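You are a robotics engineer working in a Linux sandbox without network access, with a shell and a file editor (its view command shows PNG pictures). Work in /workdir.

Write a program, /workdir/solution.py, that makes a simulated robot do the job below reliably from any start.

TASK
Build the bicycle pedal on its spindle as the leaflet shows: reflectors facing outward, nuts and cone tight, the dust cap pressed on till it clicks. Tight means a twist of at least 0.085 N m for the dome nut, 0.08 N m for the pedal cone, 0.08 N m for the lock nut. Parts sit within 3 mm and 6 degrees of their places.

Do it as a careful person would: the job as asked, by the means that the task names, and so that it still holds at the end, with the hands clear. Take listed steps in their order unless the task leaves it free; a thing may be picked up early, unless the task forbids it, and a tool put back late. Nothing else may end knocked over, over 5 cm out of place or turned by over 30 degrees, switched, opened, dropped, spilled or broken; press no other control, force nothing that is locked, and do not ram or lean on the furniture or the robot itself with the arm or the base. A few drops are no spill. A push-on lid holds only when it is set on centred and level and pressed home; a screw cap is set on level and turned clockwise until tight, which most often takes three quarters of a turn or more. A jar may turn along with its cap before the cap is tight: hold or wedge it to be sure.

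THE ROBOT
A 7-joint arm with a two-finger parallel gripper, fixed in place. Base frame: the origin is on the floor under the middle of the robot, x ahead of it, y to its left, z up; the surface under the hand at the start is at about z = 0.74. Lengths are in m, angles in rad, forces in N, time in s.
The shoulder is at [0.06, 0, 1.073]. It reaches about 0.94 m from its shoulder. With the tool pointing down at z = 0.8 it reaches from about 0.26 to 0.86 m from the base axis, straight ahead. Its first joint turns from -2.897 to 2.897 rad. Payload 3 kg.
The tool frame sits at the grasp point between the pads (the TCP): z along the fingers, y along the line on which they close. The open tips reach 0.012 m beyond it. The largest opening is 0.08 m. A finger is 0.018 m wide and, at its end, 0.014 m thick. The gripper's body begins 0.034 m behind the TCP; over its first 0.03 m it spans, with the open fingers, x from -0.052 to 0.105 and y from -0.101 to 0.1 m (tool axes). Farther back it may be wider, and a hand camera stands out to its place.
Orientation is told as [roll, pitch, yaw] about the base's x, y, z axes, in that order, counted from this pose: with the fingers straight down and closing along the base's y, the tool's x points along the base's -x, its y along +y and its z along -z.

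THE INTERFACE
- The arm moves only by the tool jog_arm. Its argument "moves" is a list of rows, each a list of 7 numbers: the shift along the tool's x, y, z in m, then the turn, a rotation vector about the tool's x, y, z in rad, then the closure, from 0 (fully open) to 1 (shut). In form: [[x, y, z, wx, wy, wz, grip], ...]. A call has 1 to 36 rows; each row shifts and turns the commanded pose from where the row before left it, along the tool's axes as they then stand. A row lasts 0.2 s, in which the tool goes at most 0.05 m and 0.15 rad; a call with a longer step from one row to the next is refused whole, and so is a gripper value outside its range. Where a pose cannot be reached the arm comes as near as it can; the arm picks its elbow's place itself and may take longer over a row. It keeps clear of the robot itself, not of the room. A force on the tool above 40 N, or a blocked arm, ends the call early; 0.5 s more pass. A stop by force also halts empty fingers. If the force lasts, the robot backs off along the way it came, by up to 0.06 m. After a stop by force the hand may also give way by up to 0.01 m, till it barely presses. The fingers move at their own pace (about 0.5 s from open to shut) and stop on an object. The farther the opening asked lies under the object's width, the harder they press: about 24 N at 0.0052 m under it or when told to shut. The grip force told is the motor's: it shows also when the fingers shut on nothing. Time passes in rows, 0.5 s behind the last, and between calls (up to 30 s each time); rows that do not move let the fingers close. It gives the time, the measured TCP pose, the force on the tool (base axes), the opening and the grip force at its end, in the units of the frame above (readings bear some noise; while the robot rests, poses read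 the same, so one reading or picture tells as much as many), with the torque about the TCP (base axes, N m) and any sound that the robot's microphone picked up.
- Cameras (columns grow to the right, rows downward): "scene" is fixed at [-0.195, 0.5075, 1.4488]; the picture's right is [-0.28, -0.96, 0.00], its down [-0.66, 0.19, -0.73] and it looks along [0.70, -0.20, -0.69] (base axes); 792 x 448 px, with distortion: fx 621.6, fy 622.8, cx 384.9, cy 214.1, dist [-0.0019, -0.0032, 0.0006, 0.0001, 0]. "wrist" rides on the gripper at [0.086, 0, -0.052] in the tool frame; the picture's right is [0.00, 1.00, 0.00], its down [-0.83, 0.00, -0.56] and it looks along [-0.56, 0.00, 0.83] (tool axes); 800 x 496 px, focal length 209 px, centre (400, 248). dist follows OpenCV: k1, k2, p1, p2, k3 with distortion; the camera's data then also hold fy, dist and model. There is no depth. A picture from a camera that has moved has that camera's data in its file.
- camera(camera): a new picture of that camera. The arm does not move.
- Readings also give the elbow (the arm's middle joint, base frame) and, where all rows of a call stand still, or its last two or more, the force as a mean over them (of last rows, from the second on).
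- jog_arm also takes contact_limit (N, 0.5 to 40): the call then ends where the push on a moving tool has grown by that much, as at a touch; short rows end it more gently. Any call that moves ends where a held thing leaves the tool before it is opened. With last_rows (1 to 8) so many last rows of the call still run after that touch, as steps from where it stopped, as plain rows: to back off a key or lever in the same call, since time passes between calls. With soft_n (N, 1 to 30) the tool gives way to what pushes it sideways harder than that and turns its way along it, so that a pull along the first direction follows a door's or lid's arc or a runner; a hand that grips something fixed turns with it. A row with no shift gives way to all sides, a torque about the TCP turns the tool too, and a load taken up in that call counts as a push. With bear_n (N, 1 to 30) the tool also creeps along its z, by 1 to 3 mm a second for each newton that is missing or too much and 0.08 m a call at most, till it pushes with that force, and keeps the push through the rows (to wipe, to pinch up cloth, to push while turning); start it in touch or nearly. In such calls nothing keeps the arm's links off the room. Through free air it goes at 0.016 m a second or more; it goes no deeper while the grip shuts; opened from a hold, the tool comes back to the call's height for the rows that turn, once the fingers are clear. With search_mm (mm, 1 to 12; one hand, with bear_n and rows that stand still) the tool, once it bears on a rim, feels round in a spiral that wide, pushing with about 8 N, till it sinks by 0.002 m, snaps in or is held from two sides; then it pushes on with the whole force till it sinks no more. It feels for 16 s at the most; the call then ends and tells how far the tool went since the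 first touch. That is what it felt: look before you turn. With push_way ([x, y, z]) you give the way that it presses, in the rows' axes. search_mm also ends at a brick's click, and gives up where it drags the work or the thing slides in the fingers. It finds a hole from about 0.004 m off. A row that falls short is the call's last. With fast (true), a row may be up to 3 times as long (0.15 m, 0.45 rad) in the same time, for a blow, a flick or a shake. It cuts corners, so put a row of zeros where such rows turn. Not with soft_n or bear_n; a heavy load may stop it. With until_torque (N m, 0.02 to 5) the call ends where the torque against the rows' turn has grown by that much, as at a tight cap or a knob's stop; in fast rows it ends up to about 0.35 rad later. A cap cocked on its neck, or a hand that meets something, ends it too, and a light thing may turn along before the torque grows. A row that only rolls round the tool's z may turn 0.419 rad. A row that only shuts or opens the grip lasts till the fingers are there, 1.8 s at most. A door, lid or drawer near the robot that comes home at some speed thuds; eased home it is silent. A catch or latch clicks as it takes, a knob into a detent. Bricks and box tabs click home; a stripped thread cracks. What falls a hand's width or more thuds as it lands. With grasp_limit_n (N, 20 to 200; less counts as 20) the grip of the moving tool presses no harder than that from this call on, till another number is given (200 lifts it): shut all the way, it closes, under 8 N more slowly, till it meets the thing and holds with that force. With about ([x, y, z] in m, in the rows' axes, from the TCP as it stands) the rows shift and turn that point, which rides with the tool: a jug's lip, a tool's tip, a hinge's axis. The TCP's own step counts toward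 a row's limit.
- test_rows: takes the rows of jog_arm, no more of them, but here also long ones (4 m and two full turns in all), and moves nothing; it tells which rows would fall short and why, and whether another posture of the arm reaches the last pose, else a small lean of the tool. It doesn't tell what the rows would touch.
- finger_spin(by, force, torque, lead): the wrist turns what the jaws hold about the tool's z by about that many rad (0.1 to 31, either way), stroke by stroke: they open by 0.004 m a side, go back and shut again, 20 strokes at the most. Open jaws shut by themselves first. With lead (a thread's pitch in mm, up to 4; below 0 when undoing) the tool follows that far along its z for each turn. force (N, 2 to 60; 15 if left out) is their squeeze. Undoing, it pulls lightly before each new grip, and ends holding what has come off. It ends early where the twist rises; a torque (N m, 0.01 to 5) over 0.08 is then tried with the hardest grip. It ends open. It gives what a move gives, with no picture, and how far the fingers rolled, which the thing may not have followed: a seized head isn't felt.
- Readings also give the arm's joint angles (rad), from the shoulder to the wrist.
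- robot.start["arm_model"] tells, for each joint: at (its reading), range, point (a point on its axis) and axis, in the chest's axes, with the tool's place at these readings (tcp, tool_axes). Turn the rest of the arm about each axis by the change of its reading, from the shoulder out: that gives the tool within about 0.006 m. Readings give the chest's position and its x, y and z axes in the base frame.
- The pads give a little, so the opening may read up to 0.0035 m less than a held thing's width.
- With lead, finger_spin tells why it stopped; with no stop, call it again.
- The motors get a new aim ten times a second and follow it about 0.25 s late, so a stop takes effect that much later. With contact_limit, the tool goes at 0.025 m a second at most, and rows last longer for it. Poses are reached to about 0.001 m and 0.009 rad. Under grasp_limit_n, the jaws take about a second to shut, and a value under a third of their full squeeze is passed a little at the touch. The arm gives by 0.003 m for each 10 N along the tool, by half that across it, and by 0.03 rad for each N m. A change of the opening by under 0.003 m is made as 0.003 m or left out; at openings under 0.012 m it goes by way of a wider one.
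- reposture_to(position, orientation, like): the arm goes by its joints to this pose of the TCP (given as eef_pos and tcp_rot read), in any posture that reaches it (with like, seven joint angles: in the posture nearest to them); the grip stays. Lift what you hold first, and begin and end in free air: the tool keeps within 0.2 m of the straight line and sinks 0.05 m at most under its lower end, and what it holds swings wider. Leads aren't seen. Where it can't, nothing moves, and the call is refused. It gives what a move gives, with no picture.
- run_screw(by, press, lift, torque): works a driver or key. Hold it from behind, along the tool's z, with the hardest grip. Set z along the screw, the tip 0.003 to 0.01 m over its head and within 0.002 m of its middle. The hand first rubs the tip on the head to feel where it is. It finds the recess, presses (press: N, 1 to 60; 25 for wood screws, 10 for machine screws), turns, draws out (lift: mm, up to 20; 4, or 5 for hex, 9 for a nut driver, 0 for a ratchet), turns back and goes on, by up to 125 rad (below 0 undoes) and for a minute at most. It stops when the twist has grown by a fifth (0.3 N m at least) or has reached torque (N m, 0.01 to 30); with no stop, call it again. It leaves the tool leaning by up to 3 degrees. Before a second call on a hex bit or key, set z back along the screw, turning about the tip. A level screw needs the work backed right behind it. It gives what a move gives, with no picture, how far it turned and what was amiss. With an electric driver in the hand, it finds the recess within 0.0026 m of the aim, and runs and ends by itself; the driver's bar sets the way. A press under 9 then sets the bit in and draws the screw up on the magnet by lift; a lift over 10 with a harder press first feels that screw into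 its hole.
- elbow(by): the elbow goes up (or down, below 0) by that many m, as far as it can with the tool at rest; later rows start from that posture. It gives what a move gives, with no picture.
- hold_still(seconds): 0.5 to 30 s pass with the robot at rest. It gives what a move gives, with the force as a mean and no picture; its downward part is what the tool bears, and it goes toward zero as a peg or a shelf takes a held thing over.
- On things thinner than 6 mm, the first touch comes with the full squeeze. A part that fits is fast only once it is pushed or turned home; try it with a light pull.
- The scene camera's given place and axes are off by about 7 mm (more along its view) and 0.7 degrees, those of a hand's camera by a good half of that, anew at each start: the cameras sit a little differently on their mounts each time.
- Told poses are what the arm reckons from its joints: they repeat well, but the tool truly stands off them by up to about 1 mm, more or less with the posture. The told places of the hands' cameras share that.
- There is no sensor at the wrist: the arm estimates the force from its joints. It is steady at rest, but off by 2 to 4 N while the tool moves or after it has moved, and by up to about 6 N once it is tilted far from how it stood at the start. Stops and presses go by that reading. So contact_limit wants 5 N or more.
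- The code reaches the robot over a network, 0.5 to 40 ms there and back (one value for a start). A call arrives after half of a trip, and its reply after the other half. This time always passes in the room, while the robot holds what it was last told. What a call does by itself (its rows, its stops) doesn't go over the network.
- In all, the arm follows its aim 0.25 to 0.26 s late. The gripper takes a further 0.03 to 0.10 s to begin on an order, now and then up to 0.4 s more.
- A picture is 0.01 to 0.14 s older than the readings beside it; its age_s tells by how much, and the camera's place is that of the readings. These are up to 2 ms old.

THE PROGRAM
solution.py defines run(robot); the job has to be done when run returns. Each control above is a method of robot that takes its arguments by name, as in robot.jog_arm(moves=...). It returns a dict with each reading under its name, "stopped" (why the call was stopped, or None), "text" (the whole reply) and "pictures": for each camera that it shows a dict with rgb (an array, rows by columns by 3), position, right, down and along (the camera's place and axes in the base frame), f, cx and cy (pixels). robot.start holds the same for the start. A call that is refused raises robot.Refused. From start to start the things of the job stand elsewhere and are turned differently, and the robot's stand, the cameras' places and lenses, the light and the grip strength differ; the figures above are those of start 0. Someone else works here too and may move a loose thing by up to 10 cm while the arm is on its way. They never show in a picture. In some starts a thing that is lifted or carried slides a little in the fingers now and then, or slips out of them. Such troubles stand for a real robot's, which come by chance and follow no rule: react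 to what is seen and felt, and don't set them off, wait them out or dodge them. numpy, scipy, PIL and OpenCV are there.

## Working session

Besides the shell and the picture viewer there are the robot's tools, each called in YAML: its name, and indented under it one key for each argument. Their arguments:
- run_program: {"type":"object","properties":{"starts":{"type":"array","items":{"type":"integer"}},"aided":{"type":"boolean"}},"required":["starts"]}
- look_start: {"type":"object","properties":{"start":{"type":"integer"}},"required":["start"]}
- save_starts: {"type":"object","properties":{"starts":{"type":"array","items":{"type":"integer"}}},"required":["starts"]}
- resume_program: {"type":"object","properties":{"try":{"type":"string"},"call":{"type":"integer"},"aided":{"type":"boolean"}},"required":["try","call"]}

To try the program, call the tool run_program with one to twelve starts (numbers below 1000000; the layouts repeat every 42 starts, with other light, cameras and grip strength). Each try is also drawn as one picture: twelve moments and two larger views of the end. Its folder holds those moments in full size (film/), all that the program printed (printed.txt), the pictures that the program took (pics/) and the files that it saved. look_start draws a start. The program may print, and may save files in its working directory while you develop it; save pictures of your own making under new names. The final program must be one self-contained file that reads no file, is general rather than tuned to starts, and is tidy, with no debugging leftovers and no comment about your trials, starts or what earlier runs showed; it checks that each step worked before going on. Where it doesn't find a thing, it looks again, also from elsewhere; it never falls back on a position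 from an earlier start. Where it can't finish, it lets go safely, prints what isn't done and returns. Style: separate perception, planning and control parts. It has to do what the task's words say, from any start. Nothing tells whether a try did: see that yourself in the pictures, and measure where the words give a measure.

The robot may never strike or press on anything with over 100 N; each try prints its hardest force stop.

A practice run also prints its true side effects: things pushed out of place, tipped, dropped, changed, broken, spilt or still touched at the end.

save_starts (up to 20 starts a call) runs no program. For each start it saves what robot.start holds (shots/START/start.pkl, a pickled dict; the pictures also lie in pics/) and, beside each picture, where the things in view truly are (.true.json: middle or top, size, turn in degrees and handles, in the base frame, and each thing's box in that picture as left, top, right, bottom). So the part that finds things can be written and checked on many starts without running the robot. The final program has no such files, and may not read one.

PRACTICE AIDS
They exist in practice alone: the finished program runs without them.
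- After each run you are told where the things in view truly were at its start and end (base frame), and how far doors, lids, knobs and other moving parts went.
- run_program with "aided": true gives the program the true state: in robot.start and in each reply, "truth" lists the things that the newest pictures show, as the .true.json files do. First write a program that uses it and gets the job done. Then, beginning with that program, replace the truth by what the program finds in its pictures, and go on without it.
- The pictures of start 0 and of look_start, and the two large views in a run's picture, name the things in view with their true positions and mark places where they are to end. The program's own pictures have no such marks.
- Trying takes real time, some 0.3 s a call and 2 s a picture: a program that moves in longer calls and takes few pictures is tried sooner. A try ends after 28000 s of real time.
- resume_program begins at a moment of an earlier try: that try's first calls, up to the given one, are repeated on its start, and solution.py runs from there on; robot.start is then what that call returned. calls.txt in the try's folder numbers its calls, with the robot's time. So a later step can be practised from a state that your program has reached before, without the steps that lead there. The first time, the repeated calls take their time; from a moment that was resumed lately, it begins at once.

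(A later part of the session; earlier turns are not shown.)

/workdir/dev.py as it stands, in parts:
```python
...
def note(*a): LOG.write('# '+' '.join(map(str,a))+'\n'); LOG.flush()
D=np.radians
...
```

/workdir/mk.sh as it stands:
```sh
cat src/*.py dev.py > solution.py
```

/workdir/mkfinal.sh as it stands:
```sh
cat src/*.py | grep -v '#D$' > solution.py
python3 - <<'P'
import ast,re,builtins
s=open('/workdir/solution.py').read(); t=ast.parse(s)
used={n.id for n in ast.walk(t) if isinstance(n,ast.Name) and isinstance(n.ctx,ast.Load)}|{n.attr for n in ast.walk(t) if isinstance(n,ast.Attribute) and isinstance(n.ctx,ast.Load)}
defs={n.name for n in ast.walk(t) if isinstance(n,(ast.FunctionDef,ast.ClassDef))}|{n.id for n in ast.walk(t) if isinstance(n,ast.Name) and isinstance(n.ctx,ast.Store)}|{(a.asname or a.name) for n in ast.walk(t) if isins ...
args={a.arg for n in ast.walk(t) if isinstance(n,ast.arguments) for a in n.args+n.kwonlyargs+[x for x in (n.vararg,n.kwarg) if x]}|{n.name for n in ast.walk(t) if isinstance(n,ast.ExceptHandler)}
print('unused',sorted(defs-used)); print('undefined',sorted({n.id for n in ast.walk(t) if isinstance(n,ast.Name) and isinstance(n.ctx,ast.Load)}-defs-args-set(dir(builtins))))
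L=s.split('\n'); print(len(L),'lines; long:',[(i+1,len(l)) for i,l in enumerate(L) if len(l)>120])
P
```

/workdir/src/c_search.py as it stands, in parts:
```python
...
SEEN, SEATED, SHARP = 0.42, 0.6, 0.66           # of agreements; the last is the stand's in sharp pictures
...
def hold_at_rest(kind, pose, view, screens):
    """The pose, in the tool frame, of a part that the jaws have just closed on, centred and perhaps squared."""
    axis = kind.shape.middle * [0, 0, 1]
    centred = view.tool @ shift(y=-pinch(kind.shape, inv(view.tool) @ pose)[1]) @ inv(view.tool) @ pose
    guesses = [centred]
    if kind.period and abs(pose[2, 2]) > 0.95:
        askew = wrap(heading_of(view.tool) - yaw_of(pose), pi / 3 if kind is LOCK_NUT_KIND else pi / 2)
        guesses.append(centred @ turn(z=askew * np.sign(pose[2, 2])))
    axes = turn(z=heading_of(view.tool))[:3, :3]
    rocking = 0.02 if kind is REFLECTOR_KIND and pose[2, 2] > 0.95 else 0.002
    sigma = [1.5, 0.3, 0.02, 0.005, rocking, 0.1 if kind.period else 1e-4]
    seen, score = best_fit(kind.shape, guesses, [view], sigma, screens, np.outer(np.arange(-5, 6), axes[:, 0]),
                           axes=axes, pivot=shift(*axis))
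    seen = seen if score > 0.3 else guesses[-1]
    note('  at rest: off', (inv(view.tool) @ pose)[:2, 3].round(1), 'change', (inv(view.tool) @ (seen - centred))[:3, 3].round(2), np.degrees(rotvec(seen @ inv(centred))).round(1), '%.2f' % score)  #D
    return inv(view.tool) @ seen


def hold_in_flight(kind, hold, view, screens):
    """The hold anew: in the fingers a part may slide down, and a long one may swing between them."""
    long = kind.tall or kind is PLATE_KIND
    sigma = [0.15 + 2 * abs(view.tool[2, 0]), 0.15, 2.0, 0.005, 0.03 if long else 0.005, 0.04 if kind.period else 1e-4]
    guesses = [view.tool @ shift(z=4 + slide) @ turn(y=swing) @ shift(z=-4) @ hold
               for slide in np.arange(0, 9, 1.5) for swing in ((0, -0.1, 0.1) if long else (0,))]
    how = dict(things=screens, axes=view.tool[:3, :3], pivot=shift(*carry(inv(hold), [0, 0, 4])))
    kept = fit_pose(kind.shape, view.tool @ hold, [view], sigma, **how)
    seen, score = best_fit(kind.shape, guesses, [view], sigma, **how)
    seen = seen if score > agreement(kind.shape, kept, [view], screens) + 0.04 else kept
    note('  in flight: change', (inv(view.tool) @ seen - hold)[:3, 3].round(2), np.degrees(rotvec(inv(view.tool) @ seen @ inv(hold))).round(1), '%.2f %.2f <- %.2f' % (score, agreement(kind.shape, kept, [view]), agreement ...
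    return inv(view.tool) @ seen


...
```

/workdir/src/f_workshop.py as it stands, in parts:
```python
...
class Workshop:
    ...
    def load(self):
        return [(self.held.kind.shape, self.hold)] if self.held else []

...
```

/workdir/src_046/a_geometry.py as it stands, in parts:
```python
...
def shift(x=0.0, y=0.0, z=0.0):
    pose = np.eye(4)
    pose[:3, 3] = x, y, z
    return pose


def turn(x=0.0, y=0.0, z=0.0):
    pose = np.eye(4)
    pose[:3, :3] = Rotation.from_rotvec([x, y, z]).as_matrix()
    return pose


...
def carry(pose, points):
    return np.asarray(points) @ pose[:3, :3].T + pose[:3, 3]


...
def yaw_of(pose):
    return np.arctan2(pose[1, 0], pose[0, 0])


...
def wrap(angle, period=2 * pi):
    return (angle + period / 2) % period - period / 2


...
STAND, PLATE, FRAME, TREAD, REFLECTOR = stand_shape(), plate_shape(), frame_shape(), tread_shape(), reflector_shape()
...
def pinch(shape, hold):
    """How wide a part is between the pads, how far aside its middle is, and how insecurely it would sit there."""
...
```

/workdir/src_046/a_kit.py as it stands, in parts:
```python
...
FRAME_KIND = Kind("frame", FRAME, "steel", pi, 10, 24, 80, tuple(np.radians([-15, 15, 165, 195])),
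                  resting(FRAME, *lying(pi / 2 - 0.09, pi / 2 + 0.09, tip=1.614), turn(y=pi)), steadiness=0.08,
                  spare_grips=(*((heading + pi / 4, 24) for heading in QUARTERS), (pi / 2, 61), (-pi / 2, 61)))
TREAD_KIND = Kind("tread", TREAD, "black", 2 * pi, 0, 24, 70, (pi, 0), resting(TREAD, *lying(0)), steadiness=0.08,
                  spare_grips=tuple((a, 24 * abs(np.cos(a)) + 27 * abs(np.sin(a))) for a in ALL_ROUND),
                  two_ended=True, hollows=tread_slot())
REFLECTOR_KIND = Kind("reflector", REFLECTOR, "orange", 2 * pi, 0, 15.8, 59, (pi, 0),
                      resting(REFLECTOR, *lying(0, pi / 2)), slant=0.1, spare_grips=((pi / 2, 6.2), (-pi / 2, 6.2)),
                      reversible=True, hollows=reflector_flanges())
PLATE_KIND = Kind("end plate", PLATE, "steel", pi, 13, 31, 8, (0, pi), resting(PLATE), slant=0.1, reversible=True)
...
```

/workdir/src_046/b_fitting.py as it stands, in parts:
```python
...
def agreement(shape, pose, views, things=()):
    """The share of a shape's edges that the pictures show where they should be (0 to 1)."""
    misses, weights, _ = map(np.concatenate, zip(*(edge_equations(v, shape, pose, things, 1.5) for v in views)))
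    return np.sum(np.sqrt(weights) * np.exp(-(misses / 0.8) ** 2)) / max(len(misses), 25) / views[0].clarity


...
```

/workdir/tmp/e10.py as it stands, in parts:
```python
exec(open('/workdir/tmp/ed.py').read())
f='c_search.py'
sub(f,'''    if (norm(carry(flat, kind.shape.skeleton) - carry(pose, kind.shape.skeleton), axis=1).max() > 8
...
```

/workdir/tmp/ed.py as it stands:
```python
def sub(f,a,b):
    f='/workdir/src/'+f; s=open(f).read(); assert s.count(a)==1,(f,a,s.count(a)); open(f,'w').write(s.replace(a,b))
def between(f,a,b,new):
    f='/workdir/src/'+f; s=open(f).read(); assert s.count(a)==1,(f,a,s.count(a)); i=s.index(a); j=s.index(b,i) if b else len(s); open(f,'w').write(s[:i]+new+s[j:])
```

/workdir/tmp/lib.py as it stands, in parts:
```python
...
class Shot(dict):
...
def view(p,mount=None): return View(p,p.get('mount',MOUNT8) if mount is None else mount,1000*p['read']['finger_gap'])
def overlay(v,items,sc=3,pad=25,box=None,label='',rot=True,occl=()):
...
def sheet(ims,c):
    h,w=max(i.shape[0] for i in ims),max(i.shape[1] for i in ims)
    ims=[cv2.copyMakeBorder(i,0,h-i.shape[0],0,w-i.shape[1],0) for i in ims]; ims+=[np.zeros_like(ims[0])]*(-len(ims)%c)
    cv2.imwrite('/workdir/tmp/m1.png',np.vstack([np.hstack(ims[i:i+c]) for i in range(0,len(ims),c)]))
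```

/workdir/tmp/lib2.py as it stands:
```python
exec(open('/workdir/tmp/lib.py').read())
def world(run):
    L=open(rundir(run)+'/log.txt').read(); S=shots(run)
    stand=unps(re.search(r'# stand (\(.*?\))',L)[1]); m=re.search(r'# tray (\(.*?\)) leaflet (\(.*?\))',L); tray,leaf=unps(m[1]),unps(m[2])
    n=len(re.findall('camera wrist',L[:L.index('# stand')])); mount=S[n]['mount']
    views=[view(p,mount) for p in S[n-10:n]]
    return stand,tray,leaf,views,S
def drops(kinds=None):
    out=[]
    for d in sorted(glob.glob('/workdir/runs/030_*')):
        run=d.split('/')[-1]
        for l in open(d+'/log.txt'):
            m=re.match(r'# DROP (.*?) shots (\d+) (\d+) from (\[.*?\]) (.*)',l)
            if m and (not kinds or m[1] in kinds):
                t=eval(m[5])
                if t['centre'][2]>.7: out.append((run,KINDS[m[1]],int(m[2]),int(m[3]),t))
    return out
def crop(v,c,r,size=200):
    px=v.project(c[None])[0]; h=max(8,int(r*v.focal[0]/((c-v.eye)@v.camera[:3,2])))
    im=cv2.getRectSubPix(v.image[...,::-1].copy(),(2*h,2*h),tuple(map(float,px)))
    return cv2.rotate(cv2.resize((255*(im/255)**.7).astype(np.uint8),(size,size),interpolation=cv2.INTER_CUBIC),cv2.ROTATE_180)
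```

```bash
cd /workdir; python3 - <<'P'
exec(open('tmp/ed.py').read())
sub('c_search.py','''        guesses.append(centred @ turn(z=askew * np.sign(pose[2, 2])))
''','''        guesses.append(centred @ turn(z=askew * np.sign(pose[2, 2])))
        if kind is TREAD_KIND and abs(askew) < 0.1:     # black between black pads, it shows less well than before
            note('  at rest: off [0 0] change [0 0 0] [0 0 0] 0')  #D
            return inv(view.tool) @ centred
''')
between('c_search.py','def hold_in_flight(','    how = dict(','''def hold_in_flight(kind, hold, view, screens):
    """The hold anew: in the fingers a part may slide down, and a long, smooth one may swing between them."""
    swings = kind in (FRAME_KIND, REFLECTOR_KIND, PLATE_KIND)
    sigma = [0.15 + 2 * abs(view.tool[2, 0]), 0.15, 2.0, 0.005, 0.03 if swings else 0.005, 0.04 if swings else 1e-4]
    guesses = [view.tool @ shift(z=4 + slide) @ turn(y=swing) @ shift(z=-4) @ hold
               for slide in np.arange(0, 9, 1.5) for swing in ((0, -0.1, 0.1) if swings else (0,))]
''')
P
grep -n "def hold_in_flight" -A16 src/c_search.py
```

```text
465:def hold_in_flight(kind, hold, view, screens):
466-    """The hold anew: in the fingers a part may slide down, and a long, smooth one may swing between them."""
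467-    swings = kind in (FRAME_KIND, REFLECTOR_KIND, PLATE_KIND)
468-    sigma = [0.15 + 2 * abs(view.tool[2, 0]), 0.15, 2.0, 0.005, 0.03 if swings else 0.005, 0.04 if swings else 1e-4]
469-    guesses = [view.tool @ shift(z=4 + slide) @ turn(y=swing) @ shift(z=-4) @ hold
470-               for slide in np.arange(0, 9, 1.5) for swing in ((0, -0.1, 0.1) if swings else (0,))]
471-    how = dict(things=screens, axes=view.tool[:3, :3], pivot=shift(*carry(inv(hold), [0, 0, 4])))
472-    kept = fit_pose(kind.shape, view.tool @ hold, [view], sigma, **how)
473-    seen, score = best_fit(kind.shape, guesses, [view], sigma, **how)
474-    seen = seen if score > agreement(kind.shape, kept, [view], screens) + 0.04 else kept
475-    note('  in flight: change', (inv(view.tool) @ seen - hold)[:3, 3].round(2), np.degrees(rotvec(inv(view.tool) @ seen @ inv(hold))).round(1), '%.2f %.2f <- %.2f' % (score, agreement(kind.shape, kept, [view]), agreement(kind.shape, view.tool @ hold, [view])))  #D
476-    return inv(view.tool) @ seen
477-
478-
479-def colour_shares(evidence, colour, points, screens=()):
480-    """For each view, the share of those points that are in plain sight which have the colour."""
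481-    shares = []
```

```bash
cd /workdir; sed -i 's/0.005, 0.03 if swings else 0.005, 0.04 if swings/0.005, 0.03 if swings else 0.002, 0.04 if swings/' src/c_search.py; cat > tmp/i5.py <<'P'
exec(open('/workdir/tmp/lib3.py').read())
TN={'tread':'rubber tread','lock nut':'lock nut'}
C=pickle.load(open('/workdir/tmp/ins2.pkl','rb'))
for k in TN:
    K=KINDS[k]; E=[]
    for c in C:
        if c['kind']!=k or not c['lines'] or not c['p1']['truth']: continue
        v0,v1=view(Shot(c['p0'])),view(Shot(c['p1'])); v0.clarity=v1.clarity=min(1,c['cal']/SHARP)
        T=[t for t in c['p1']['truth'] if t['name']==TN[k]]
        if not T: continue
        mid=carry(c['hold'],K.shape.middle); t=min(T,key=lambda t:norm(carry(inv(v1.tool),1000*np.array(t['centre']))-mid)); tr=carry(inv(v1.tool),1000*np.array(t['centre']))
        if norm(tr-mid)>12: continue
        h=hold_in_flight(K,hold_at_rest(K,c['pose'],v0,()),v1,())
        E.append(np.r_[carry(h,K.shape.middle*[1,1,0])[:2]-tr[:2],carry(h,K.shape.middle)[2]-tr[2],np.degrees(wrap(yaw_of(v1.tool@h)-D(t['yaw']),K.period/2))])
        if abs(E[-1][0]-.4)>2: print(c['run'],E[-1].round(1),c['lines'],c['fl'][0])
    E=np.array(E); print(k,len(E),'mean',E.mean(0).round(2),'std',E.std(0).round(2),'max',abs(E-E.mean(0)).max(0).round(1))
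P
python3 tmp/i5.py; grep "^#" runs/034_start31/log.txt | grep -A9 "took tread" | cut -c1-170 | tail -32
```

```text
034_start31 [ 6.3 -1.2 -5.4  1. ] 1 (array([ 1.43, -0.18,  8.03]), array([-0. ,  1.3,  1. ]))
047_start1044 [-1.8 -0.4  0.7  0.6] 1 (array([-0.4 , -0.07,  0.35]), array([ 0.1, -0.2, -0.2]))
tread 96 mean [ 0.39 -0.04  0.36  0.06] std [1.06 0.55 0.69 0.4 ] max [5.9 1.6 5.8 1. ]
035_start11 [ 2.9 -0.7 -0.   2.7] 1 (array([-0.  , -0.02,  0.08]), array([-0. ,  0.1,  0.4]))
042_start87 [ 2.7  0.1 -0.   0.7] 1 (array([-0.01, -0.01,  0.07]), array([-0. ,  0. , -0.1]))
042_start92 [ 2.5  0.5 -0.1  0.9] 4 (array([-0.01,  0.01,  0.08]), array([ 0.,  0., -0.]))
lock nut 37 mean [ 1.08 -0.02 -0.    1.05] std [0.83 0.46 0.32 1.23] max [1.8 1.  0.6 2.9]
#  took tread gap 22.1 lean 0 twist -31 hold (-0.15 0.51 -70.10 yaw 1.9 tilt -0.1 -0.5)
#   in flight: change [ 0.52 -0.    0.03] [ 0.   0.5 -0.2] 0.69 0.61 <- 0.61
#   line [-0.    0.12]
#   lowered to [ 0.35 -0.17 79.92] [ 0.2 -0.2 -0.3] True
#   lowered to [ 0.25 -0.17 79.92] [ 0.  -0.1  0.3] True
#   in flight: change [-1.27  0.08  0.14] [-0.  -1.   0.3] 0.64 0.63 <- 0.67
#   line [-0.27 -0.23]
#   lowered to [ 0.17 -0.58 -0.3 ] [ 2.9 -1.7  1.9] False
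#  frame (0.48 -0.17 38.59 yaw -0.8 tilt -0.1 0.1)
#   edges 0.74 0.74 [0.96 0.95 0.97]
--
#  took tread gap 22.1 lean -0 twist 31 hold (-0.32 -0.03 -69.92 yaw 178.1 tilt -0.1 0.1)
# INJECTED tread 5 [205. 655. 992.]
# SETBACK the part has left the fingers [205. 655. 992.]
#   elbow -89 -> -74 [0.2 0.  0.1]
#  frame (0.40 -0.10 38.71 yaw -0.9 tilt -0.1 0.2)
#   edges 0.75 0.75 [0.96 0.99 0.98]
#  seen tread (-0.40 0.35 -0.35 yaw -1.2 tilt 0.1 -0.2) 0.87
#   elbow -60 -> -26 [-0.2 -0.2 -0.2]
#   elbow -67 -> -44 [ 0.  -0.2 -0.3]
#  tray (379.36 434.23 739.98 yaw -32.1 tilt 0.0 0.0) ball race False 0.84
--
#  took tread gap 21.8 lean 0 twist 29 hold (7.97 0.36 -69.77 yaw -179.1 tilt -0.0 -0.2)
#   in flight: change [ 1.43 -0.18  8.03] [-0.   1.3  1. ] 0.69 0.45 <- 0.42
#   line [-0.1  -0.27]
#   lowered to [ 0.29  0.26 -0.87] [-0.5  2.1  0.3] False
#   elbow 88 -> 11 [0.3 0.1 0. ]
#  frame (-0.17 -0.38 38.78 yaw 0.4 tilt 0.0 0.3)
#   edges 0.73 0.73 [0.95 0.93 0.99]
#  seen tread (-0.25 0.19 -0.27 yaw -0.8 tilt -0.2 -0.1) 0.87
#   edges 0.77 0.77 [0.99 0.98 0.99]
#  seen tread (0.15 0.10 -0.43 yaw -1.5 tilt 0.0 0.0) 0.88
```

```bash
cd /workdir; grep "^#" runs/034_start31/log.txt | grep -B6 "hold (7.97" | cut -c1-170; cat > tmp/i6.py <<'P'
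exec(open('/workdir/tmp/lib3.py').read())
C=pickle.load(open('/workdir/tmp/ins2.pkl','rb')); K=TREAD_KIND; G=[]; ims=[]
for c in C:
    if c['kind']!='tread' or not c['lines']: continue
    v0,v1=view(Shot(c['p0'])),view(Shot(c['p1'])); v0.clarity=min(1,c['cal']/SHARP); pose=c['pose']
    centred=v0.tool@shift(y=-pinch(K.shape,inv(v0.tool)@pose)[1])@inv(v0.tool)@pose
    a,b=agreement(TREAD,centred,[v0]),agreement(TREAD,v0.tool@c['hold'],[v0])
    G.append((round(b-a,2),round(a,2),round(b,2),round(c['rest'][0][0],1),c['run']))
    if abs(c['rest'][0][0])>3 or c['run']=='047_start1040' and len(ims)<8: ims+=[overlay(v0,[(TREAD,centred)],label=c['run']),overlay(v0,[(TREAD,v0.tool@c['hold'])],label='fit')]
for g in sorted(G)[-14:]: print(g)
sheet(ims[:12],6)
P
python3 tmp/i6.py
```

```text
#   lead tread 1 0.12 [-25. 920. 752.] tilt 110 0.14 0.35
#   lead tread 0 0.12 [-20. 919. 757.] tilt 26 0.13 0.31
#  SIGHTING tread [-16. 899. 740.] (4.68 908.49 763.55 yaw 65.8 tilt -51.1 17.2) 0.37
#  confirm tread (130.55 728.70 746.88 yaw -71.9 tilt -0.6 -0.4) moved 6.5 0.48
#  confirm tread (131.58 728.65 746.87 yaw -66.6 tilt -0.5 -0.4) moved 1.0 0.45
#   at rest: off [0.5 0.3] change [-8.43  0.05  0.04] [ 0.1 -0.1  1. ] 0.43
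#  took tread gap 21.8 lean 0 twist 29 hold (7.97 0.36 -69.77 yaw -179.1 tilt -0.0 -0.2)
(np.float64(0.13), np.float64(0.35), np.float64(0.49), np.float64(-3.5), '034_start32')
(np.float64(0.14), np.float64(0.34), np.float64(0.48), np.float64(0.3), '036_start72')
(np.float64(0.14), np.float64(0.34), np.float64(0.48), np.float64(0.5), '037_start72')
(np.float64(0.14), np.float64(0.36), np.float64(0.5), np.float64(0.7), '034_start20')
(np.float64(0.14), np.float64(0.38), np.float64(0.53), np.float64(0.7), '047_start1040')
(np.float64(0.17), np.float64(0.28), np.float64(0.45), np.float64(1.2), '042_start90')
(np.float64(0.17), np.float64(0.3), np.float64(0.48), np.float64(0.7), '042_start92')
(np.float64(0.17), np.float64(0.38), np.float64(0.55), np.float64(0.7), '035_start24')
(np.float64(0.19), np.float64(0.3), np.float64(0.49), np.float64(1.0), '047_start1040')
(np.float64(0.19), np.float64(0.34), np.float64(0.53), np.float64(0.8), '035_start32')
(np.float64(0.2), np.float64(0.41), np.float64(0.61), np.float64(0.2), '034_start31')
(np.float64(0.21), np.float64(0.37), np.float64(0.58), np.float64(0.6), '037_start75')
(np.float64(0.21), np.float64(0.42), np.float64(0.62), np.float64(-0.8), '036_start44')
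(np.float64(0.22), np.float64(0.21), np.float64(0.43), np.float64(-8.4), '034_start31')
```

View /workdir/tmp/m1.png

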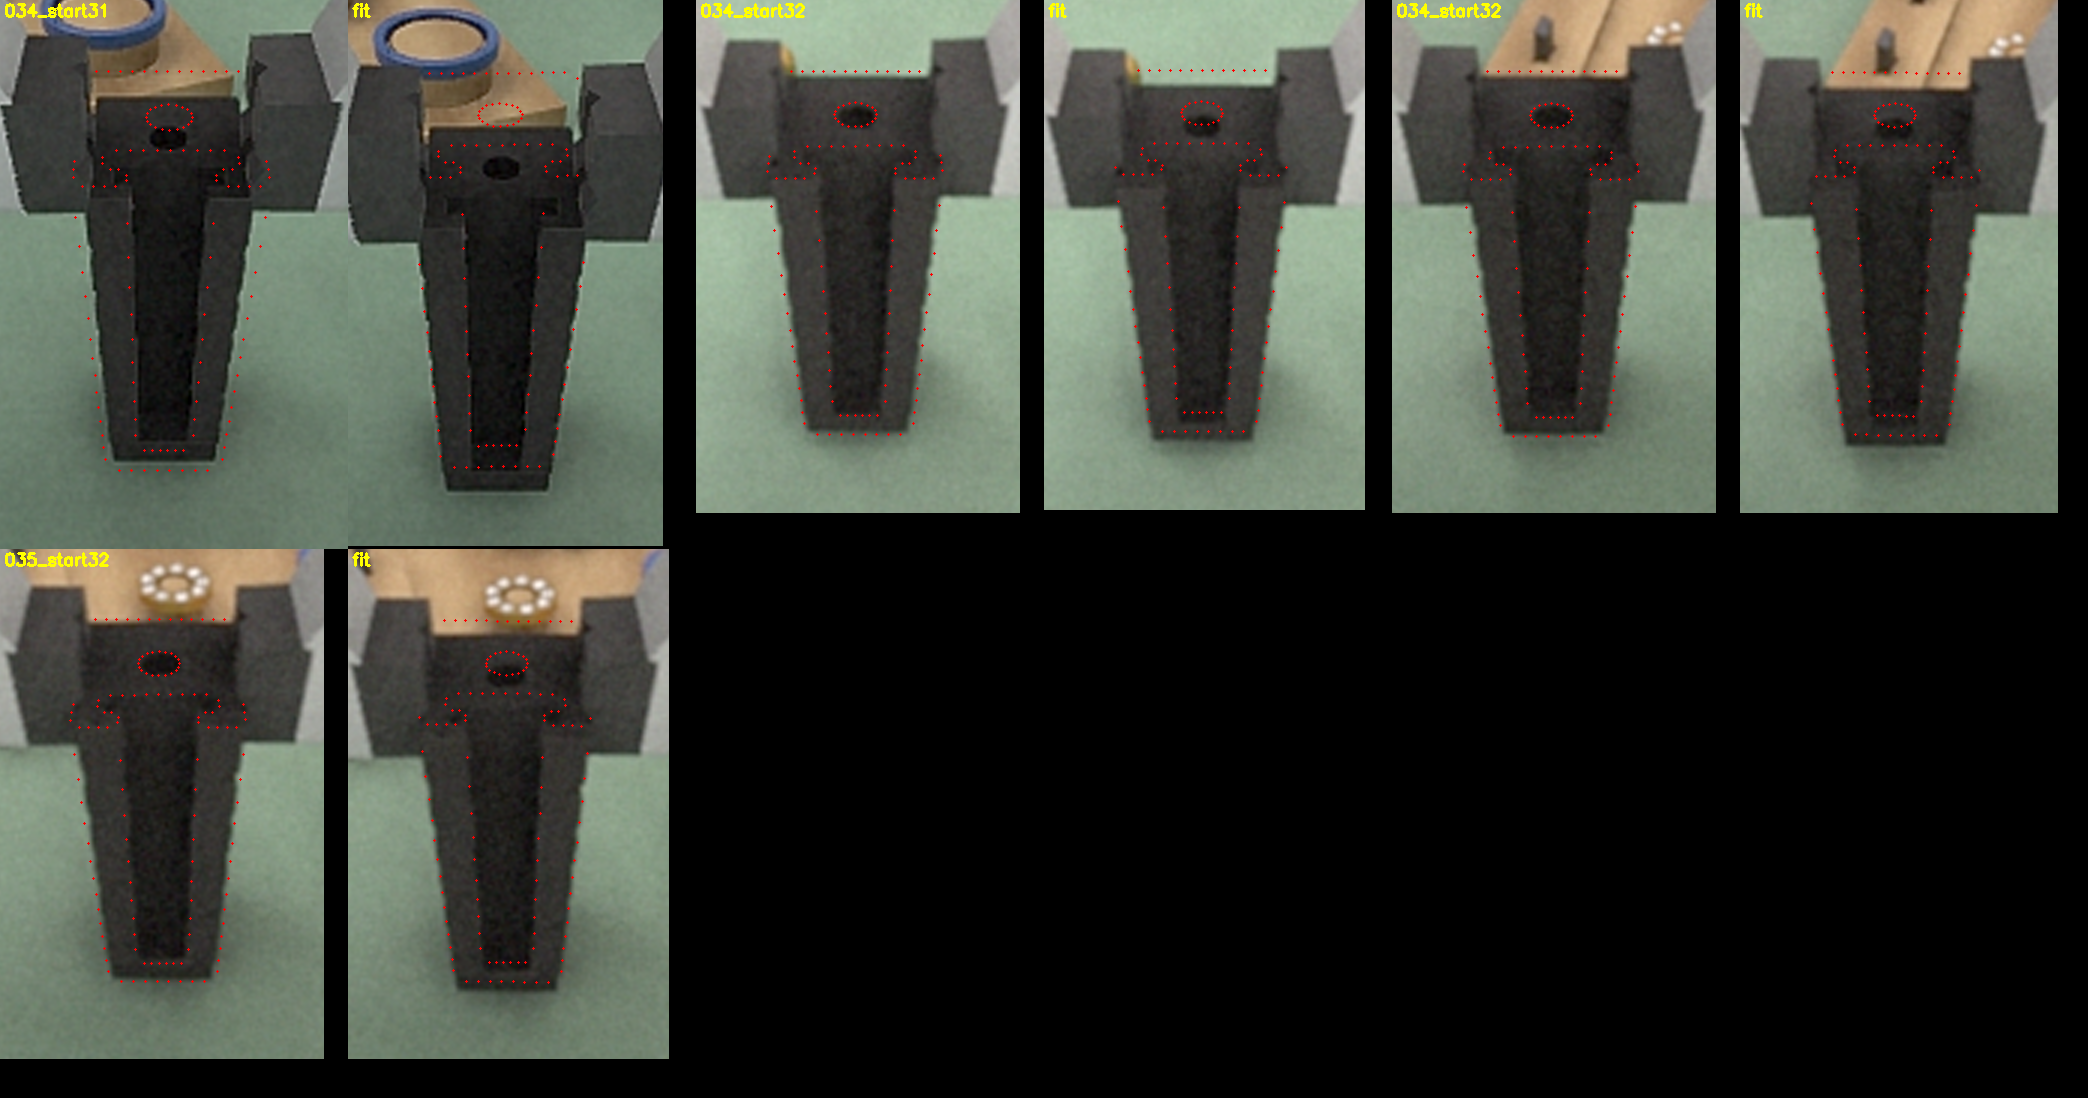

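```bash
cd /workdir; sh mkfinal.sh; rm -rf src_048; cp -r src src_048; sh mk.sh; sed -i 's/^DROPS=0/DROPS=3/' solution.py
```

```text
unused ['_', '__init__', '__str__', 'run']
undefined []
2549 lines; long: []
```

run_program:
  starts: [1047,1048,1049,1050,1051,1052,1053,1054,1055,1056]
  aided: true

```text
start 1047: the program ran to its end; ended at 2602 s after 1156 calls; force stops 0; side effects: none; picture: runs/048_start1047/film.png
truly, at the start (base frame, m): pedal ball race middle [0.697, -0.149, 0.762], turned -94.0 degrees; pedal ball race middle [0.76, -0.147, 0.762], turned -94.0 degrees; pedal frame middle [0.837, 0.187, 0.782], turned 82.0 degrees; rubber tread middle [0.877, 0.01, 0.774], turned -128.0 degrees; pedal reflector middle [0.769, -0.027, 0.779], turned 86.0 degrees; rubber tread middle [0.852, 0.371, 0.774], turned 137.0 degrees; pedal reflector middle [0.765, -0.077, 0.779], turned -94.0 degrees; end plate middle [0.701, -0.057, 0.764], turned -94.0 degrees; dome nut middle [0.541, -0.154, 0.747], turned 106.0 degrees; dome nut middle [0.636, 0.194, 0.747], turned -164.0 degrees; pedal cone middle [0.574, -0.053, 0.745], turned 79.0 degrees; lock nut middle [0.805, 0.059, 0.744], turned -99.0 degrees; dust cap middle [0.736, 0.204, 0.757], turned -39.0 degrees; pawl middle [0.641, 0.48, 0.757], turned -90.0 degrees
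truly, at the end (base frame, m): pedal frame middle [0.708, 0.1, 0.821], turned 89.0 degrees; rubber tread middle [0.709, 0.129, 0.816], turned 87.0 degrees; rubber tread middle [0.707, 0.07, 0.816], turned -93.0 degrees; pedal reflector middle [0.709, 0.138, 0.819], turned 87.0 degrees; end plate middle [0.707, 0.1, 0.852], turned -91.0 degrees; dome nut middle [0.708, 0.128, 0.861], turned -175.0 degrees; dome nut middle [0.707, 0.072, 0.861], turned -12.0 degrees; dust cap middle [0.708, 0.1, 0.872], turned 144.0 degrees; pedal parts board middle [0.729, -0.089, 0.753], turned -94.0 degrees; pedal leaflet middle [1.034, 0.16, 0.873], turned -97.0 degrees
Setback: the part has left the fingers.
Setback: the part has left the fingers.
Setback: the part has left the fingers.
Setback: the part has left the fingers.
Setback: the arm does not reach its goal.
Setback: the part has left the fingers.
Setback: the jaws closed to 5.4 mm on the reflector.
Setback: the jaws closed to 0.0 mm on the reflector.
Setback: the part has left the fingers.
Setback: the part has left the fingers.
Setback: the part has left the fingers.
Setback: the part has left the fingers.
The pedal is built.

start 1048: the program ran to its end; ended at 1826 s after 713 calls; force stops 0; side effects: none; picture: runs/048_start1048/film.png
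truly, at the start (base frame, m): pedal ball race middle [0.602, 0.353, 0.762], turned -43.0 degrees; pedal ball race middle [0.639, 0.404, 0.762], turned -43.0 degrees; pedal frame middle [0.202, 0.692, 0.782], turned 67.0 degrees; rubber tread middle [0.358, 0.484, 0.774], turned -170.0 degrees; pedal reflector middle [0.551, 0.485, 0.779], turned 137.0 degrees; rubber tread middle [0.273, 0.56, 0.774], turned 12.0 degrees; pedal reflector middle [0.588, 0.451, 0.779], turned -43.0 degrees; end plate middle [0.533, 0.414, 0.764], turned -43.0 degrees; dome nut middle [0.466, 0.293, 0.747], turned 145.0 degrees; dome nut middle [0.349, 0.606, 0.747], turned 61.0 degrees; pedal cone middle [0.282, 0.395, 0.745], turned -161.0 degrees; lock nut middle [0.459, 0.398, 0.744], turned -165.0 degrees; dust cap middle [0.312, 0.518, 0.757], turned -2.0 degrees
truly, at the end (base frame, m): pedal frame middle [0.395, 0.536, 0.821], turned 136.0 degrees; rubber tread middle [0.416, 0.516, 0.816], turned -45.0 degrees; rubber tread middle [0.373, 0.556, 0.816], turned 137.0 degrees; pedal reflector middle [0.423, 0.509, 0.819], turned -45.0 degrees; end plate middle [0.395, 0.536, 0.852], turned -44.0 degrees; dome nut middle [0.375, 0.556, 0.861], turned -141.0 degrees; dome nut middle [0.415, 0.516, 0.861], turned 31.0 degrees; dust cap middle [0.395, 0.536, 0.872], turned 103.0 degrees; pedal parts board middle [0.575, 0.416, 0.753], turned -43.0 degrees; pedal leaflet middle [0.493, 0.814, 0.873], turned -50.0 degrees
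Setback: the part has left the fingers.
Setback: the lock nut is not where it was.
Setback: the part has left the fingers.
The pedal is built.

start 1049: the program ran to its end; ended at 2086 s after 830 calls; force stops 0; side effects: none; picture: runs/048_start1049/film.png
truly, at the start (base frame, m): pedal ball race middle [0.486, 0.385, 0.762], turned -46.0 degrees; pedal ball race middle [0.526, 0.434, 0.762], turned -46.0 degrees; pedal frame middle [0.272, 0.572, 0.782], turned 105.0 degrees; rubber tread middle [0.61, 0.636, 0.774], turned -23.0 degrees; pedal reflector middle [0.444, 0.521, 0.779], turned 134.0 degrees; rubber tread middle [0.202, 0.626, 0.774], turned 9.0 degrees; pedal reflector middle [0.478, 0.485, 0.779], turned -46.0 degrees; end plate middle [0.421, 0.451, 0.764], turned -46.0 degrees; dome nut middle [0.345, 0.537, 0.747], turned -39.0 degrees; dome nut middle [0.244, 0.708, 0.747], turned -44.0 degrees; pedal cone middle [0.506, 0.618, 0.745], turned 140.0 degrees; lock nut middle [0.584, 0.551, 0.744], turned 140.0 degrees; dust cap middle [0.402, 0.68, 0.757], turned -117.0 degrees
truly, at the end (base frame, m): pedal frame middle [0.359, 0.642, 0.821], turned 136.0 degrees; rubber tread middle [0.381, 0.622, 0.816], turned -43.0 degrees; rubber tread middle [0.338, 0.662, 0.816], turned 137.0 degrees; pedal reflector middle [0.332, 0.668, 0.819], turned 137.0 degrees; end plate middle [0.36, 0.642, 0.852], turned -43.0 degrees; dome nut middle [0.339, 0.661, 0.861], turned 15.0 degrees; dome nut middle [0.38, 0.622, 0.861], turned -41.0 degrees; dust cap middle [0.359, 0.642, 0.872], turned -110.0 degrees; pedal parts board middle [0.462, 0.45, 0.753], turned -47.0 degrees; pedal leaflet middle [0.563, 0.885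, 0.873], turned -48.0 degrees
Setback: the dust cap is not where it was.
Setback: the part has left the fingers.
Setback: the part has left the fingers.
Setback: the part has left the fingers.
The pedal is built.

start 1050: the program ran to its end; ended at 1872 s after 753 calls; force stops 0; side effects: none; picture: runs/048_start1050/film.png
truly, at the start (base frame, m): pedal ball race middle [0.576, 0.184, 0.762], turned -47.0 degrees; pedal ball race middle [0.617, 0.233, 0.762], turned -47.0 degrees; pedal frame middle [0.304, 0.305, 0.782], turned -97.0 degrees; rubber tread middle [0.329, 0.385, 0.774], turned -30.0 degrees; pedal reflector middle [0.534, 0.32, 0.779], turned 133.0 degrees; rubber tread middle [0.261, 0.429, 0.774], turned 140.0 degrees; pedal reflector middle [0.568, 0.284, 0.779], turned -47.0 degrees; end plate middle [0.511, 0.25, 0.764], turned -47.0 degrees; dome nut middle [0.454, 0.433, 0.747], turned 7.0 degrees; dome nut middle [0.729, 0.427, 0.747], turned -67.0 degrees; pedal cone middle [0.488, 0.102, 0.745], turned -85.0 degrees; lock nut middle [0.425, 0.303, 0.744], turned -33.0 degrees; dust cap middle [0.346, 0.456, 0.757], turned 115.0 degrees; pedal parts board middle [0.553, 0.249, 0.753], turned -47.0 degrees
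truly, at the end (base frame, m): pedal frame middle [0.395, 0.394, 0.821], turned -44.0 degrees; rubber tread middle [0.416, 0.374, 0.816], turned -42.0 degrees; pedal reflector middle [0.367, 0.42, 0.819], turned 136.0 degrees; rubber tread middle [0.374, 0.414, 0.816], turned 136.0 degrees; end plate middle [0.395, 0.394, 0.852], turned -44.0 degrees; dome nut middle [0.374, 0.413, 0.861], turned 35.0 degrees; dome nut middle [0.415, 0.375, 0.861], turned -62.0 degrees; dust cap middle [0.395, 0.394, 0.872], turned 78.0 degrees; pedal leaflet middle [0.521, 0.645, 0.873], turned -30.0 degrees; pedal parts board middle [0.553, 0.249, 0.753], turned -47.0 degrees
Setback: the dome nut is not where it was.
Setback: the part has left the fingers.
The pedal is built.

start 1051: the program ran to its end; ended at 1903 s after 761 calls; force stops 0; side effects: none; picture: runs/048_start1051/film.png
truly, at the start (base frame, m): pedal ball race middle [0.398, 0.373, 0.762], turned -45.0 degrees; pedal ball race middle [0.437, 0.423, 0.762], turned -45.0 degrees; pedal frame middle [-0.06, 0.695, 0.782], turned 76.0 degrees; rubber tread middle [0.072, 0.776, 0.774], turned -134.0 degrees; pedal reflector middle [0.351, 0.507, 0.779], turned 135.0 degrees; rubber tread middle [0.139, 0.635, 0.774], turned -169.0 degrees; pedal reflector middle [0.387, 0.472, 0.779], turned -45.0 degrees; end plate middle [0.331, 0.437, 0.764], turned -45.0 degrees; dome nut middle [0.185, 0.388, 0.747], turned 60.0 degrees; dome nut middle [0.322, 0.577, 0.747], turned -33.0 degrees; pedal cone middle [0.255, 0.62, 0.745], turned 103.0 degrees; lock nut middle [0.14, 0.486, 0.744], turned 110.0 degrees; dust cap middle [0.174, 0.516, 0.757], turned 116.0 degrees; bell dome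 middle [0.67, 0.147, 0.754], turned -45.0 degrees; bell striker middle [0.71, 0.263, 0.759], turned 35.0 degrees; pedal parts board middle [0.373, 0.437, 0.753], turned -45.0 degrees
truly, at the end (base frame, m): pedal frame middle [0.218, 0.572, 0.821], turned 134.0 degrees; rubber tread middle [0.238, 0.551, 0.816], turned -44.0 degrees; pedal reflector middle [0.245, 0.544, 0.819], turned -44.0 degrees; rubber tread middle [0.198, 0.594, 0.816], turned 133.0 degrees; end plate middle [0.217, 0.572, 0.852], turned -46.0 degrees; dome nut middle [0.198, 0.592, 0.861], turned 80.0 degrees; dome nut middle [0.237, 0.552, 0.861], turned 44.0 degrees; dust cap middle [0.218, 0.572, 0.872], turned 75.0 degrees; pedal leaflet middle [0.397, 0.767, 0.873], turned -58.0 degrees; pedal parts board middle [0.373, 0.437, 0.753], turned -45.0 degrees
Setback: the part has left the fingers.
Setback: the part has left the fingers.
Setback: the part has left the fingers.
Setback: the dust cap is not where it was.
Setback: the dust cap is not in its place.
The pedal is built.

start 1052: the program ran to its end; ended at 2472 s after 1065 calls; force stops 0; side effects: none; picture: runs/048_start1052/film.png
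truly, at the start (base frame, m): pedal ball race middle [0.573, 0.497, 0.762], turned -44.0 degrees; pedal ball race middle [0.611, 0.547, 0.762], turned -44.0 degrees; pedal frame middle [0.279, 0.7, 0.782], turned -121.0 degrees; rubber tread middle [0.169, 0.737, 0.774], turned -10.0 degrees; pedal reflector middle [0.524, 0.63, 0.779], turned 136.0 degrees; rubber tread middle [0.412, 0.738, 0.774], turned 14.0 degrees; pedal reflector middle [0.56, 0.596, 0.779], turned -44.0 degrees; end plate middle [0.505, 0.559, 0.764], turned -44.0 degrees; dome nut middle [0.468, 0.508, 0.747], turned 117.0 degrees; dome nut middle [0.696, 0.591, 0.747], turned -164.0 degrees; pedal cone middle [0.353, 0.605, 0.745], turned -117.0 degrees; lock nut middle [0.545, 0.732, 0.744], turned -93.0 degrees; dust cap middle [0.325, 0.645, 0.757], turned 22.0 degrees
truly, at the end (base frame, m): pedal frame middle [0.395, 0.677, 0.821], turned 136.0 degrees; rubber tread middle [0.416, 0.657, 0.816], turned -44.0 degrees; pedal reflector middle [0.423, 0.649, 0.819], turned -44.0 degrees; rubber tread middle [0.374, 0.698, 0.816], turned 137.0 degrees; end plate middle [0.395, 0.678, 0.852], turned -44.0 degrees; dome nut middle [0.415, 0.658, 0.861], turned -152.0 degrees; dome nut middle [0.375, 0.697, 0.861], turned 177.0 degrees; dust cap middle [0.395, 0.677, 0.872], turned 9.0 degrees; pedal parts board middle [0.548, 0.562, 0.753], turned -43.0 degrees; pedal leaflet middle [0.609, 0.932, 0.873], turned -37.0 degrees
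Setback: the part has left the fingers.
Setback: the part has left the fingers.
Setback: the part has left the fingers.
Setback: the part has left the fingers.
Setback: the tread is not where it was.
Setback: the part has left the fingers.
Setback: the part has left the fingers.
Setback: the part has left the fingers.
The pedal is built.

start 1053: the program ran to its end; ended at 2091 s after 891 calls; force stops 0; side effects: none; picture: runs/048_start1053/film.png
truly, at the start (base frame, m): pedal ball race middle [0.506, 0.266, 0.762], turned -48.0 degrees; pedal ball race middle [0.548, 0.314, 0.762], turned -48.0 degrees; pedal frame middle [0.208, 0.666, 0.782], turned 48.0 degrees; rubber tread middle [0.441, 0.521, 0.774], turned 16.0 degrees; pedal reflector middle [0.468, 0.403, 0.779], turned 132.0 degrees; rubber tread middle [0.32, 0.394, 0.774], turned -57.0 degrees; pedal reflector middle [0.501, 0.366, 0.779], turned -48.0 degrees; end plate middle [0.443, 0.334, 0.764], turned -48.0 degrees; dome nut middle [0.501, 0.592, 0.747], turned 159.0 degrees; dome nut middle [0.245, 0.387, 0.747], turned 67.0 degrees; pedal cone middle [0.267, 0.621, 0.745], turned -159.0 degrees; lock nut middle [0.505, 0.543, 0.744], turned -65.0 degrees; dust cap middle [0.25, 0.509, 0.757], turned 27.0 degrees; pedal parts board middle [0.485, 0.331, 0.753], turned -48.0 degrees
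truly, at the end (base frame, m): pedal frame middle [0.359, 0.5, 0.821], turned 136.0 degrees; rubber tread middle [0.338, 0.52, 0.816], turned 138.0 degrees; pedal reflector middle [0.33, 0.527, 0.819], turned 138.0 degrees; rubber tread middle [0.38, 0.48, 0.816], turned -44.0 degrees; end plate middle [0.359, 0.501, 0.852], turned -43.0 degrees; dome nut middle [0.38, 0.481, 0.861], turned 179.0 degrees; dome nut middle [0.339, 0.52, 0.861], turned 121.0 degrees; dust cap middle [0.359, 0.5, 0.872], turned 65.0 degrees; pedal parts board middle [0.485, 0.331, 0.753], turned -48.0 degrees; pedal leaflet middle [0.556, 0.803, 0.873], turned -49.0 degrees
Setback: the part has left the fingers.
Setback: the hand does not come down to the part.
Setback: the hand does not come down to the part.
Setback: the dome nut is not where it was.
Setback: the part has left the fingers.
Setback: the part has left the fingers.
Setback: the part has left the fingers.
The pedal is built.

start 1054: the program ran to its end; ended at 1775 s after 734 calls; force stops 0; side effects: none; picture: runs/048_start1054/film.png
truly, at the start (base frame, m): pedal ball race middle [0.473, 0.393, 0.762], turned -46.0 degrees; pedal ball race middle [0.514, 0.442, 0.762], turned -46.0 degrees; pedal frame middle [0.178, 0.626, 0.782], turned -168.0 degrees; rubber tread middle [0.293, 0.691, 0.774], turned 101.0 degrees; pedal reflector middle [0.431, 0.528, 0.779], turned 134.0 degrees; rubber tread middle [0.241, 0.546, 0.774], turned 166.0 degrees; pedal reflector middle [0.465, 0.492, 0.779], turned -46.0 degrees; end plate middle [0.408, 0.458, 0.764], turned -46.0 degrees; dome nut middle [0.321, 0.517, 0.747], turned 113.0 degrees; dome nut middle [0.126, 0.548, 0.747],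 turned -58.0 degrees; pedal cone middle [0.352, 0.71, 0.745], turned -117.0 degrees; lock nut middle [0.271, 0.491, 0.744], turned 48.0 degrees; dust cap middle [0.462, 0.588, 0.757], turned 155.0 degrees
truly, at the end (base frame, m): pedal frame middle [0.324, 0.606, 0.821], turned 134.0 degrees; rubber tread middle [0.304, 0.627, 0.816], turned 134.0 degrees; rubber tread middle [0.345, 0.585, 0.816], turned -45.0 degrees; pedal reflector middle [0.297, 0.635, 0.819], turned 134.0 degrees; end plate middle [0.324, 0.606, 0.852], turned -46.0 degrees; dome nut middle [0.344, 0.586, 0.861], turned -177.0 degrees; dome nut middle [0.305, 0.627, 0.861], turned -26.0 degrees; dust cap middle [0.324, 0.606, 0.872], turned -147.0 degrees; pedal parts board middle [0.451, 0.457, 0.753], turned -46.0 degrees; pedal leaflet middle [0.58, 0.761, 0.873], turned -39.0 degrees
Setback: the part has left the fingers.
Setback: the part has left the fingers.
Setback: the part has left the fingers.
Setback: the jaws closed to 0.0 mm on the dome nut.
Setback: the part has left the fingers.
The pedal is built.

start 1055: the program ran to its end; ended at 2004 s after 805 calls; force stops 0; side effects: none; picture: runs/048_start1055/film.png
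truly, at the start (base frame, m): pedal ball race middle [0.387, 0.395, 0.762], turned -54.0 degrees; pedal ball race middle [0.433, 0.438, 0.762], turned -54.0 degrees; pedal frame middle [0.152, 0.633, 0.782], turned -123.0 degrees; rubber tread middle [0.186, 0.729, 0.774], turned 30.0 degrees; pedal reflector middle [0.362, 0.535, 0.779], turned 126.0 degrees; rubber tread middle [0.347, 0.627, 0.774], turned -85.0 degrees; pedal reflector middle [0.392, 0.495, 0.779], turned -54.0 degrees; end plate middle [0.33, 0.468, 0.764], turned -54.0 degrees; dome nut middle [0.316, 0.377, 0.747], turned -152.0 degrees; dome nut middle [0.209, 0.689, 0.747], turned -92.0 degrees; pedal cone middle [0.045, 0.581, 0.745], turned -76.0 degrees; lock nut middle [0.416, 0.578, 0.744], turned -73.0 degrees; dust cap middle [0.03, 0.761, 0.757], turned -51.0 degrees; pedal parts board middle [0.372, 0.462, 0.753], turned -54.0 degrees; bell striker middle [0.71, 0.263, 0.759], turned 35.0 degrees
truly, at the end (base frame, m): pedal frame middle [0.218, 0.571, 0.821], turned -44.0 degrees; rubber tread middle [0.197, 0.591, 0.816], turned 134.0 degrees; pedal reflector middle [0.246, 0.545, 0.819], turned -41.0 degrees; rubber tread middle [0.239, 0.551, 0.816], turned -41.0 degrees; end plate middle [0.218, 0.571, 0.852], turned -43.0 degrees; dome nut middle [0.198, 0.591, 0.861], turned -49.0 degrees; dome nut middle [0.238, 0.552, 0.861], turned -105.0 degrees; dust cap middle [0.218, 0.571, 0.872], turned -64.0 degrees; pedal parts board middle [0.372, 0.462, 0.753], turned -54.0 degrees; pedal leaflet middle [0.437, 0.795, 0.873], turned -37.0 degrees
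Setback: the part has left the fingers.
Setback: the part has left the fingers.
Setback: the part has left the fingers.
The pedal is built.

start 1056: the program ran to its end; ended at 2159 s after 918 calls; force stops 5, the hardest at 63 N; side effects: none; picture: runs/048_start1056/film.png
truly, at the start (base frame, m): pedal ball race middle [0.496, -0.523, 0.762], turned -135.0 degrees; pedal ball race middle [0.546, -0.563, 0.762], turned -135.0 degrees; pedal frame middle [0.829, -0.21, 0.782], turned 61.0 degrees; rubber tread middle [0.742, -0.314, 0.774], turned -110.0 degrees; pedal reflector middle [0.631, -0.478, 0.779], turned 45.0 degrees; rubber tread middle [0.708, -0.181, 0.774], turned -21.0 degrees; pedal reflector middle [0.595, -0.513, 0.779], turned -135.0 degrees; end plate middle [0.56, -0.457, 0.764], turned -135.0 degrees; dome nut middle [0.358, -0.532, 0.747], turned -114.0 degrees; dome nut middle [0.478, -0.341, 0.747], turned 38.0 degrees; pedal cone middle [0.597, -0.325, 0.745], turned 111.0 degrees; lock nut middle [0.452, -0.568, 0.744], turned -75.0 degrees; dust cap middle [0.562, -0.172, 0.757], turned 36.0 degrees
truly, at the end (base frame, m): pedal frame middle [0.643, -0.359, 0.821], turned 46.0 degrees; rubber tread middle [0.622, -0.38, 0.816], turned -136.0 degrees; pedal reflector middle [0.614, -0.387, 0.819], turned -136.0 degrees; rubber tread middle [0.663, -0.338, 0.816], turned 48.0 degrees; end plate middle [0.642, -0.359, 0.852], turned -134.0 degrees; dome nut middle [0.623, -0.379, 0.861], turned -31.0 degrees; dome nut middle [0.662, -0.339, 0.861], turned 110.0 degrees; dust cap middle [0.643, -0.359, 0.873], turned 19.0 degrees; pedal parts board middle [0.563, -0.498, 0.753], turned -135.0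 degrees; pedal leaflet middle [0.902, -0.512, 0.873], turned -140.0 degrees
Setback: the part has left the fingers.
Setback: the jaws closed to 5.5 mm on the reflector.
Setback: the part has left the fingers.
Setback: the part has left the fingers.
Setback: the lock nut is upside down.
Setback: the arm was stopped: stopped in row 2: the force on the tool passed its limit at 44 N (the readings are from after the stop); the commanded pose is now the measured one.
Setback: the arm was stopped: stopped in row 2: the force on the tool passed its limit at 43 N (the readings are from after the stop); the commanded pose is now the measured one.
Setback: the dust cap is not in its place.
The pedal is built.
```

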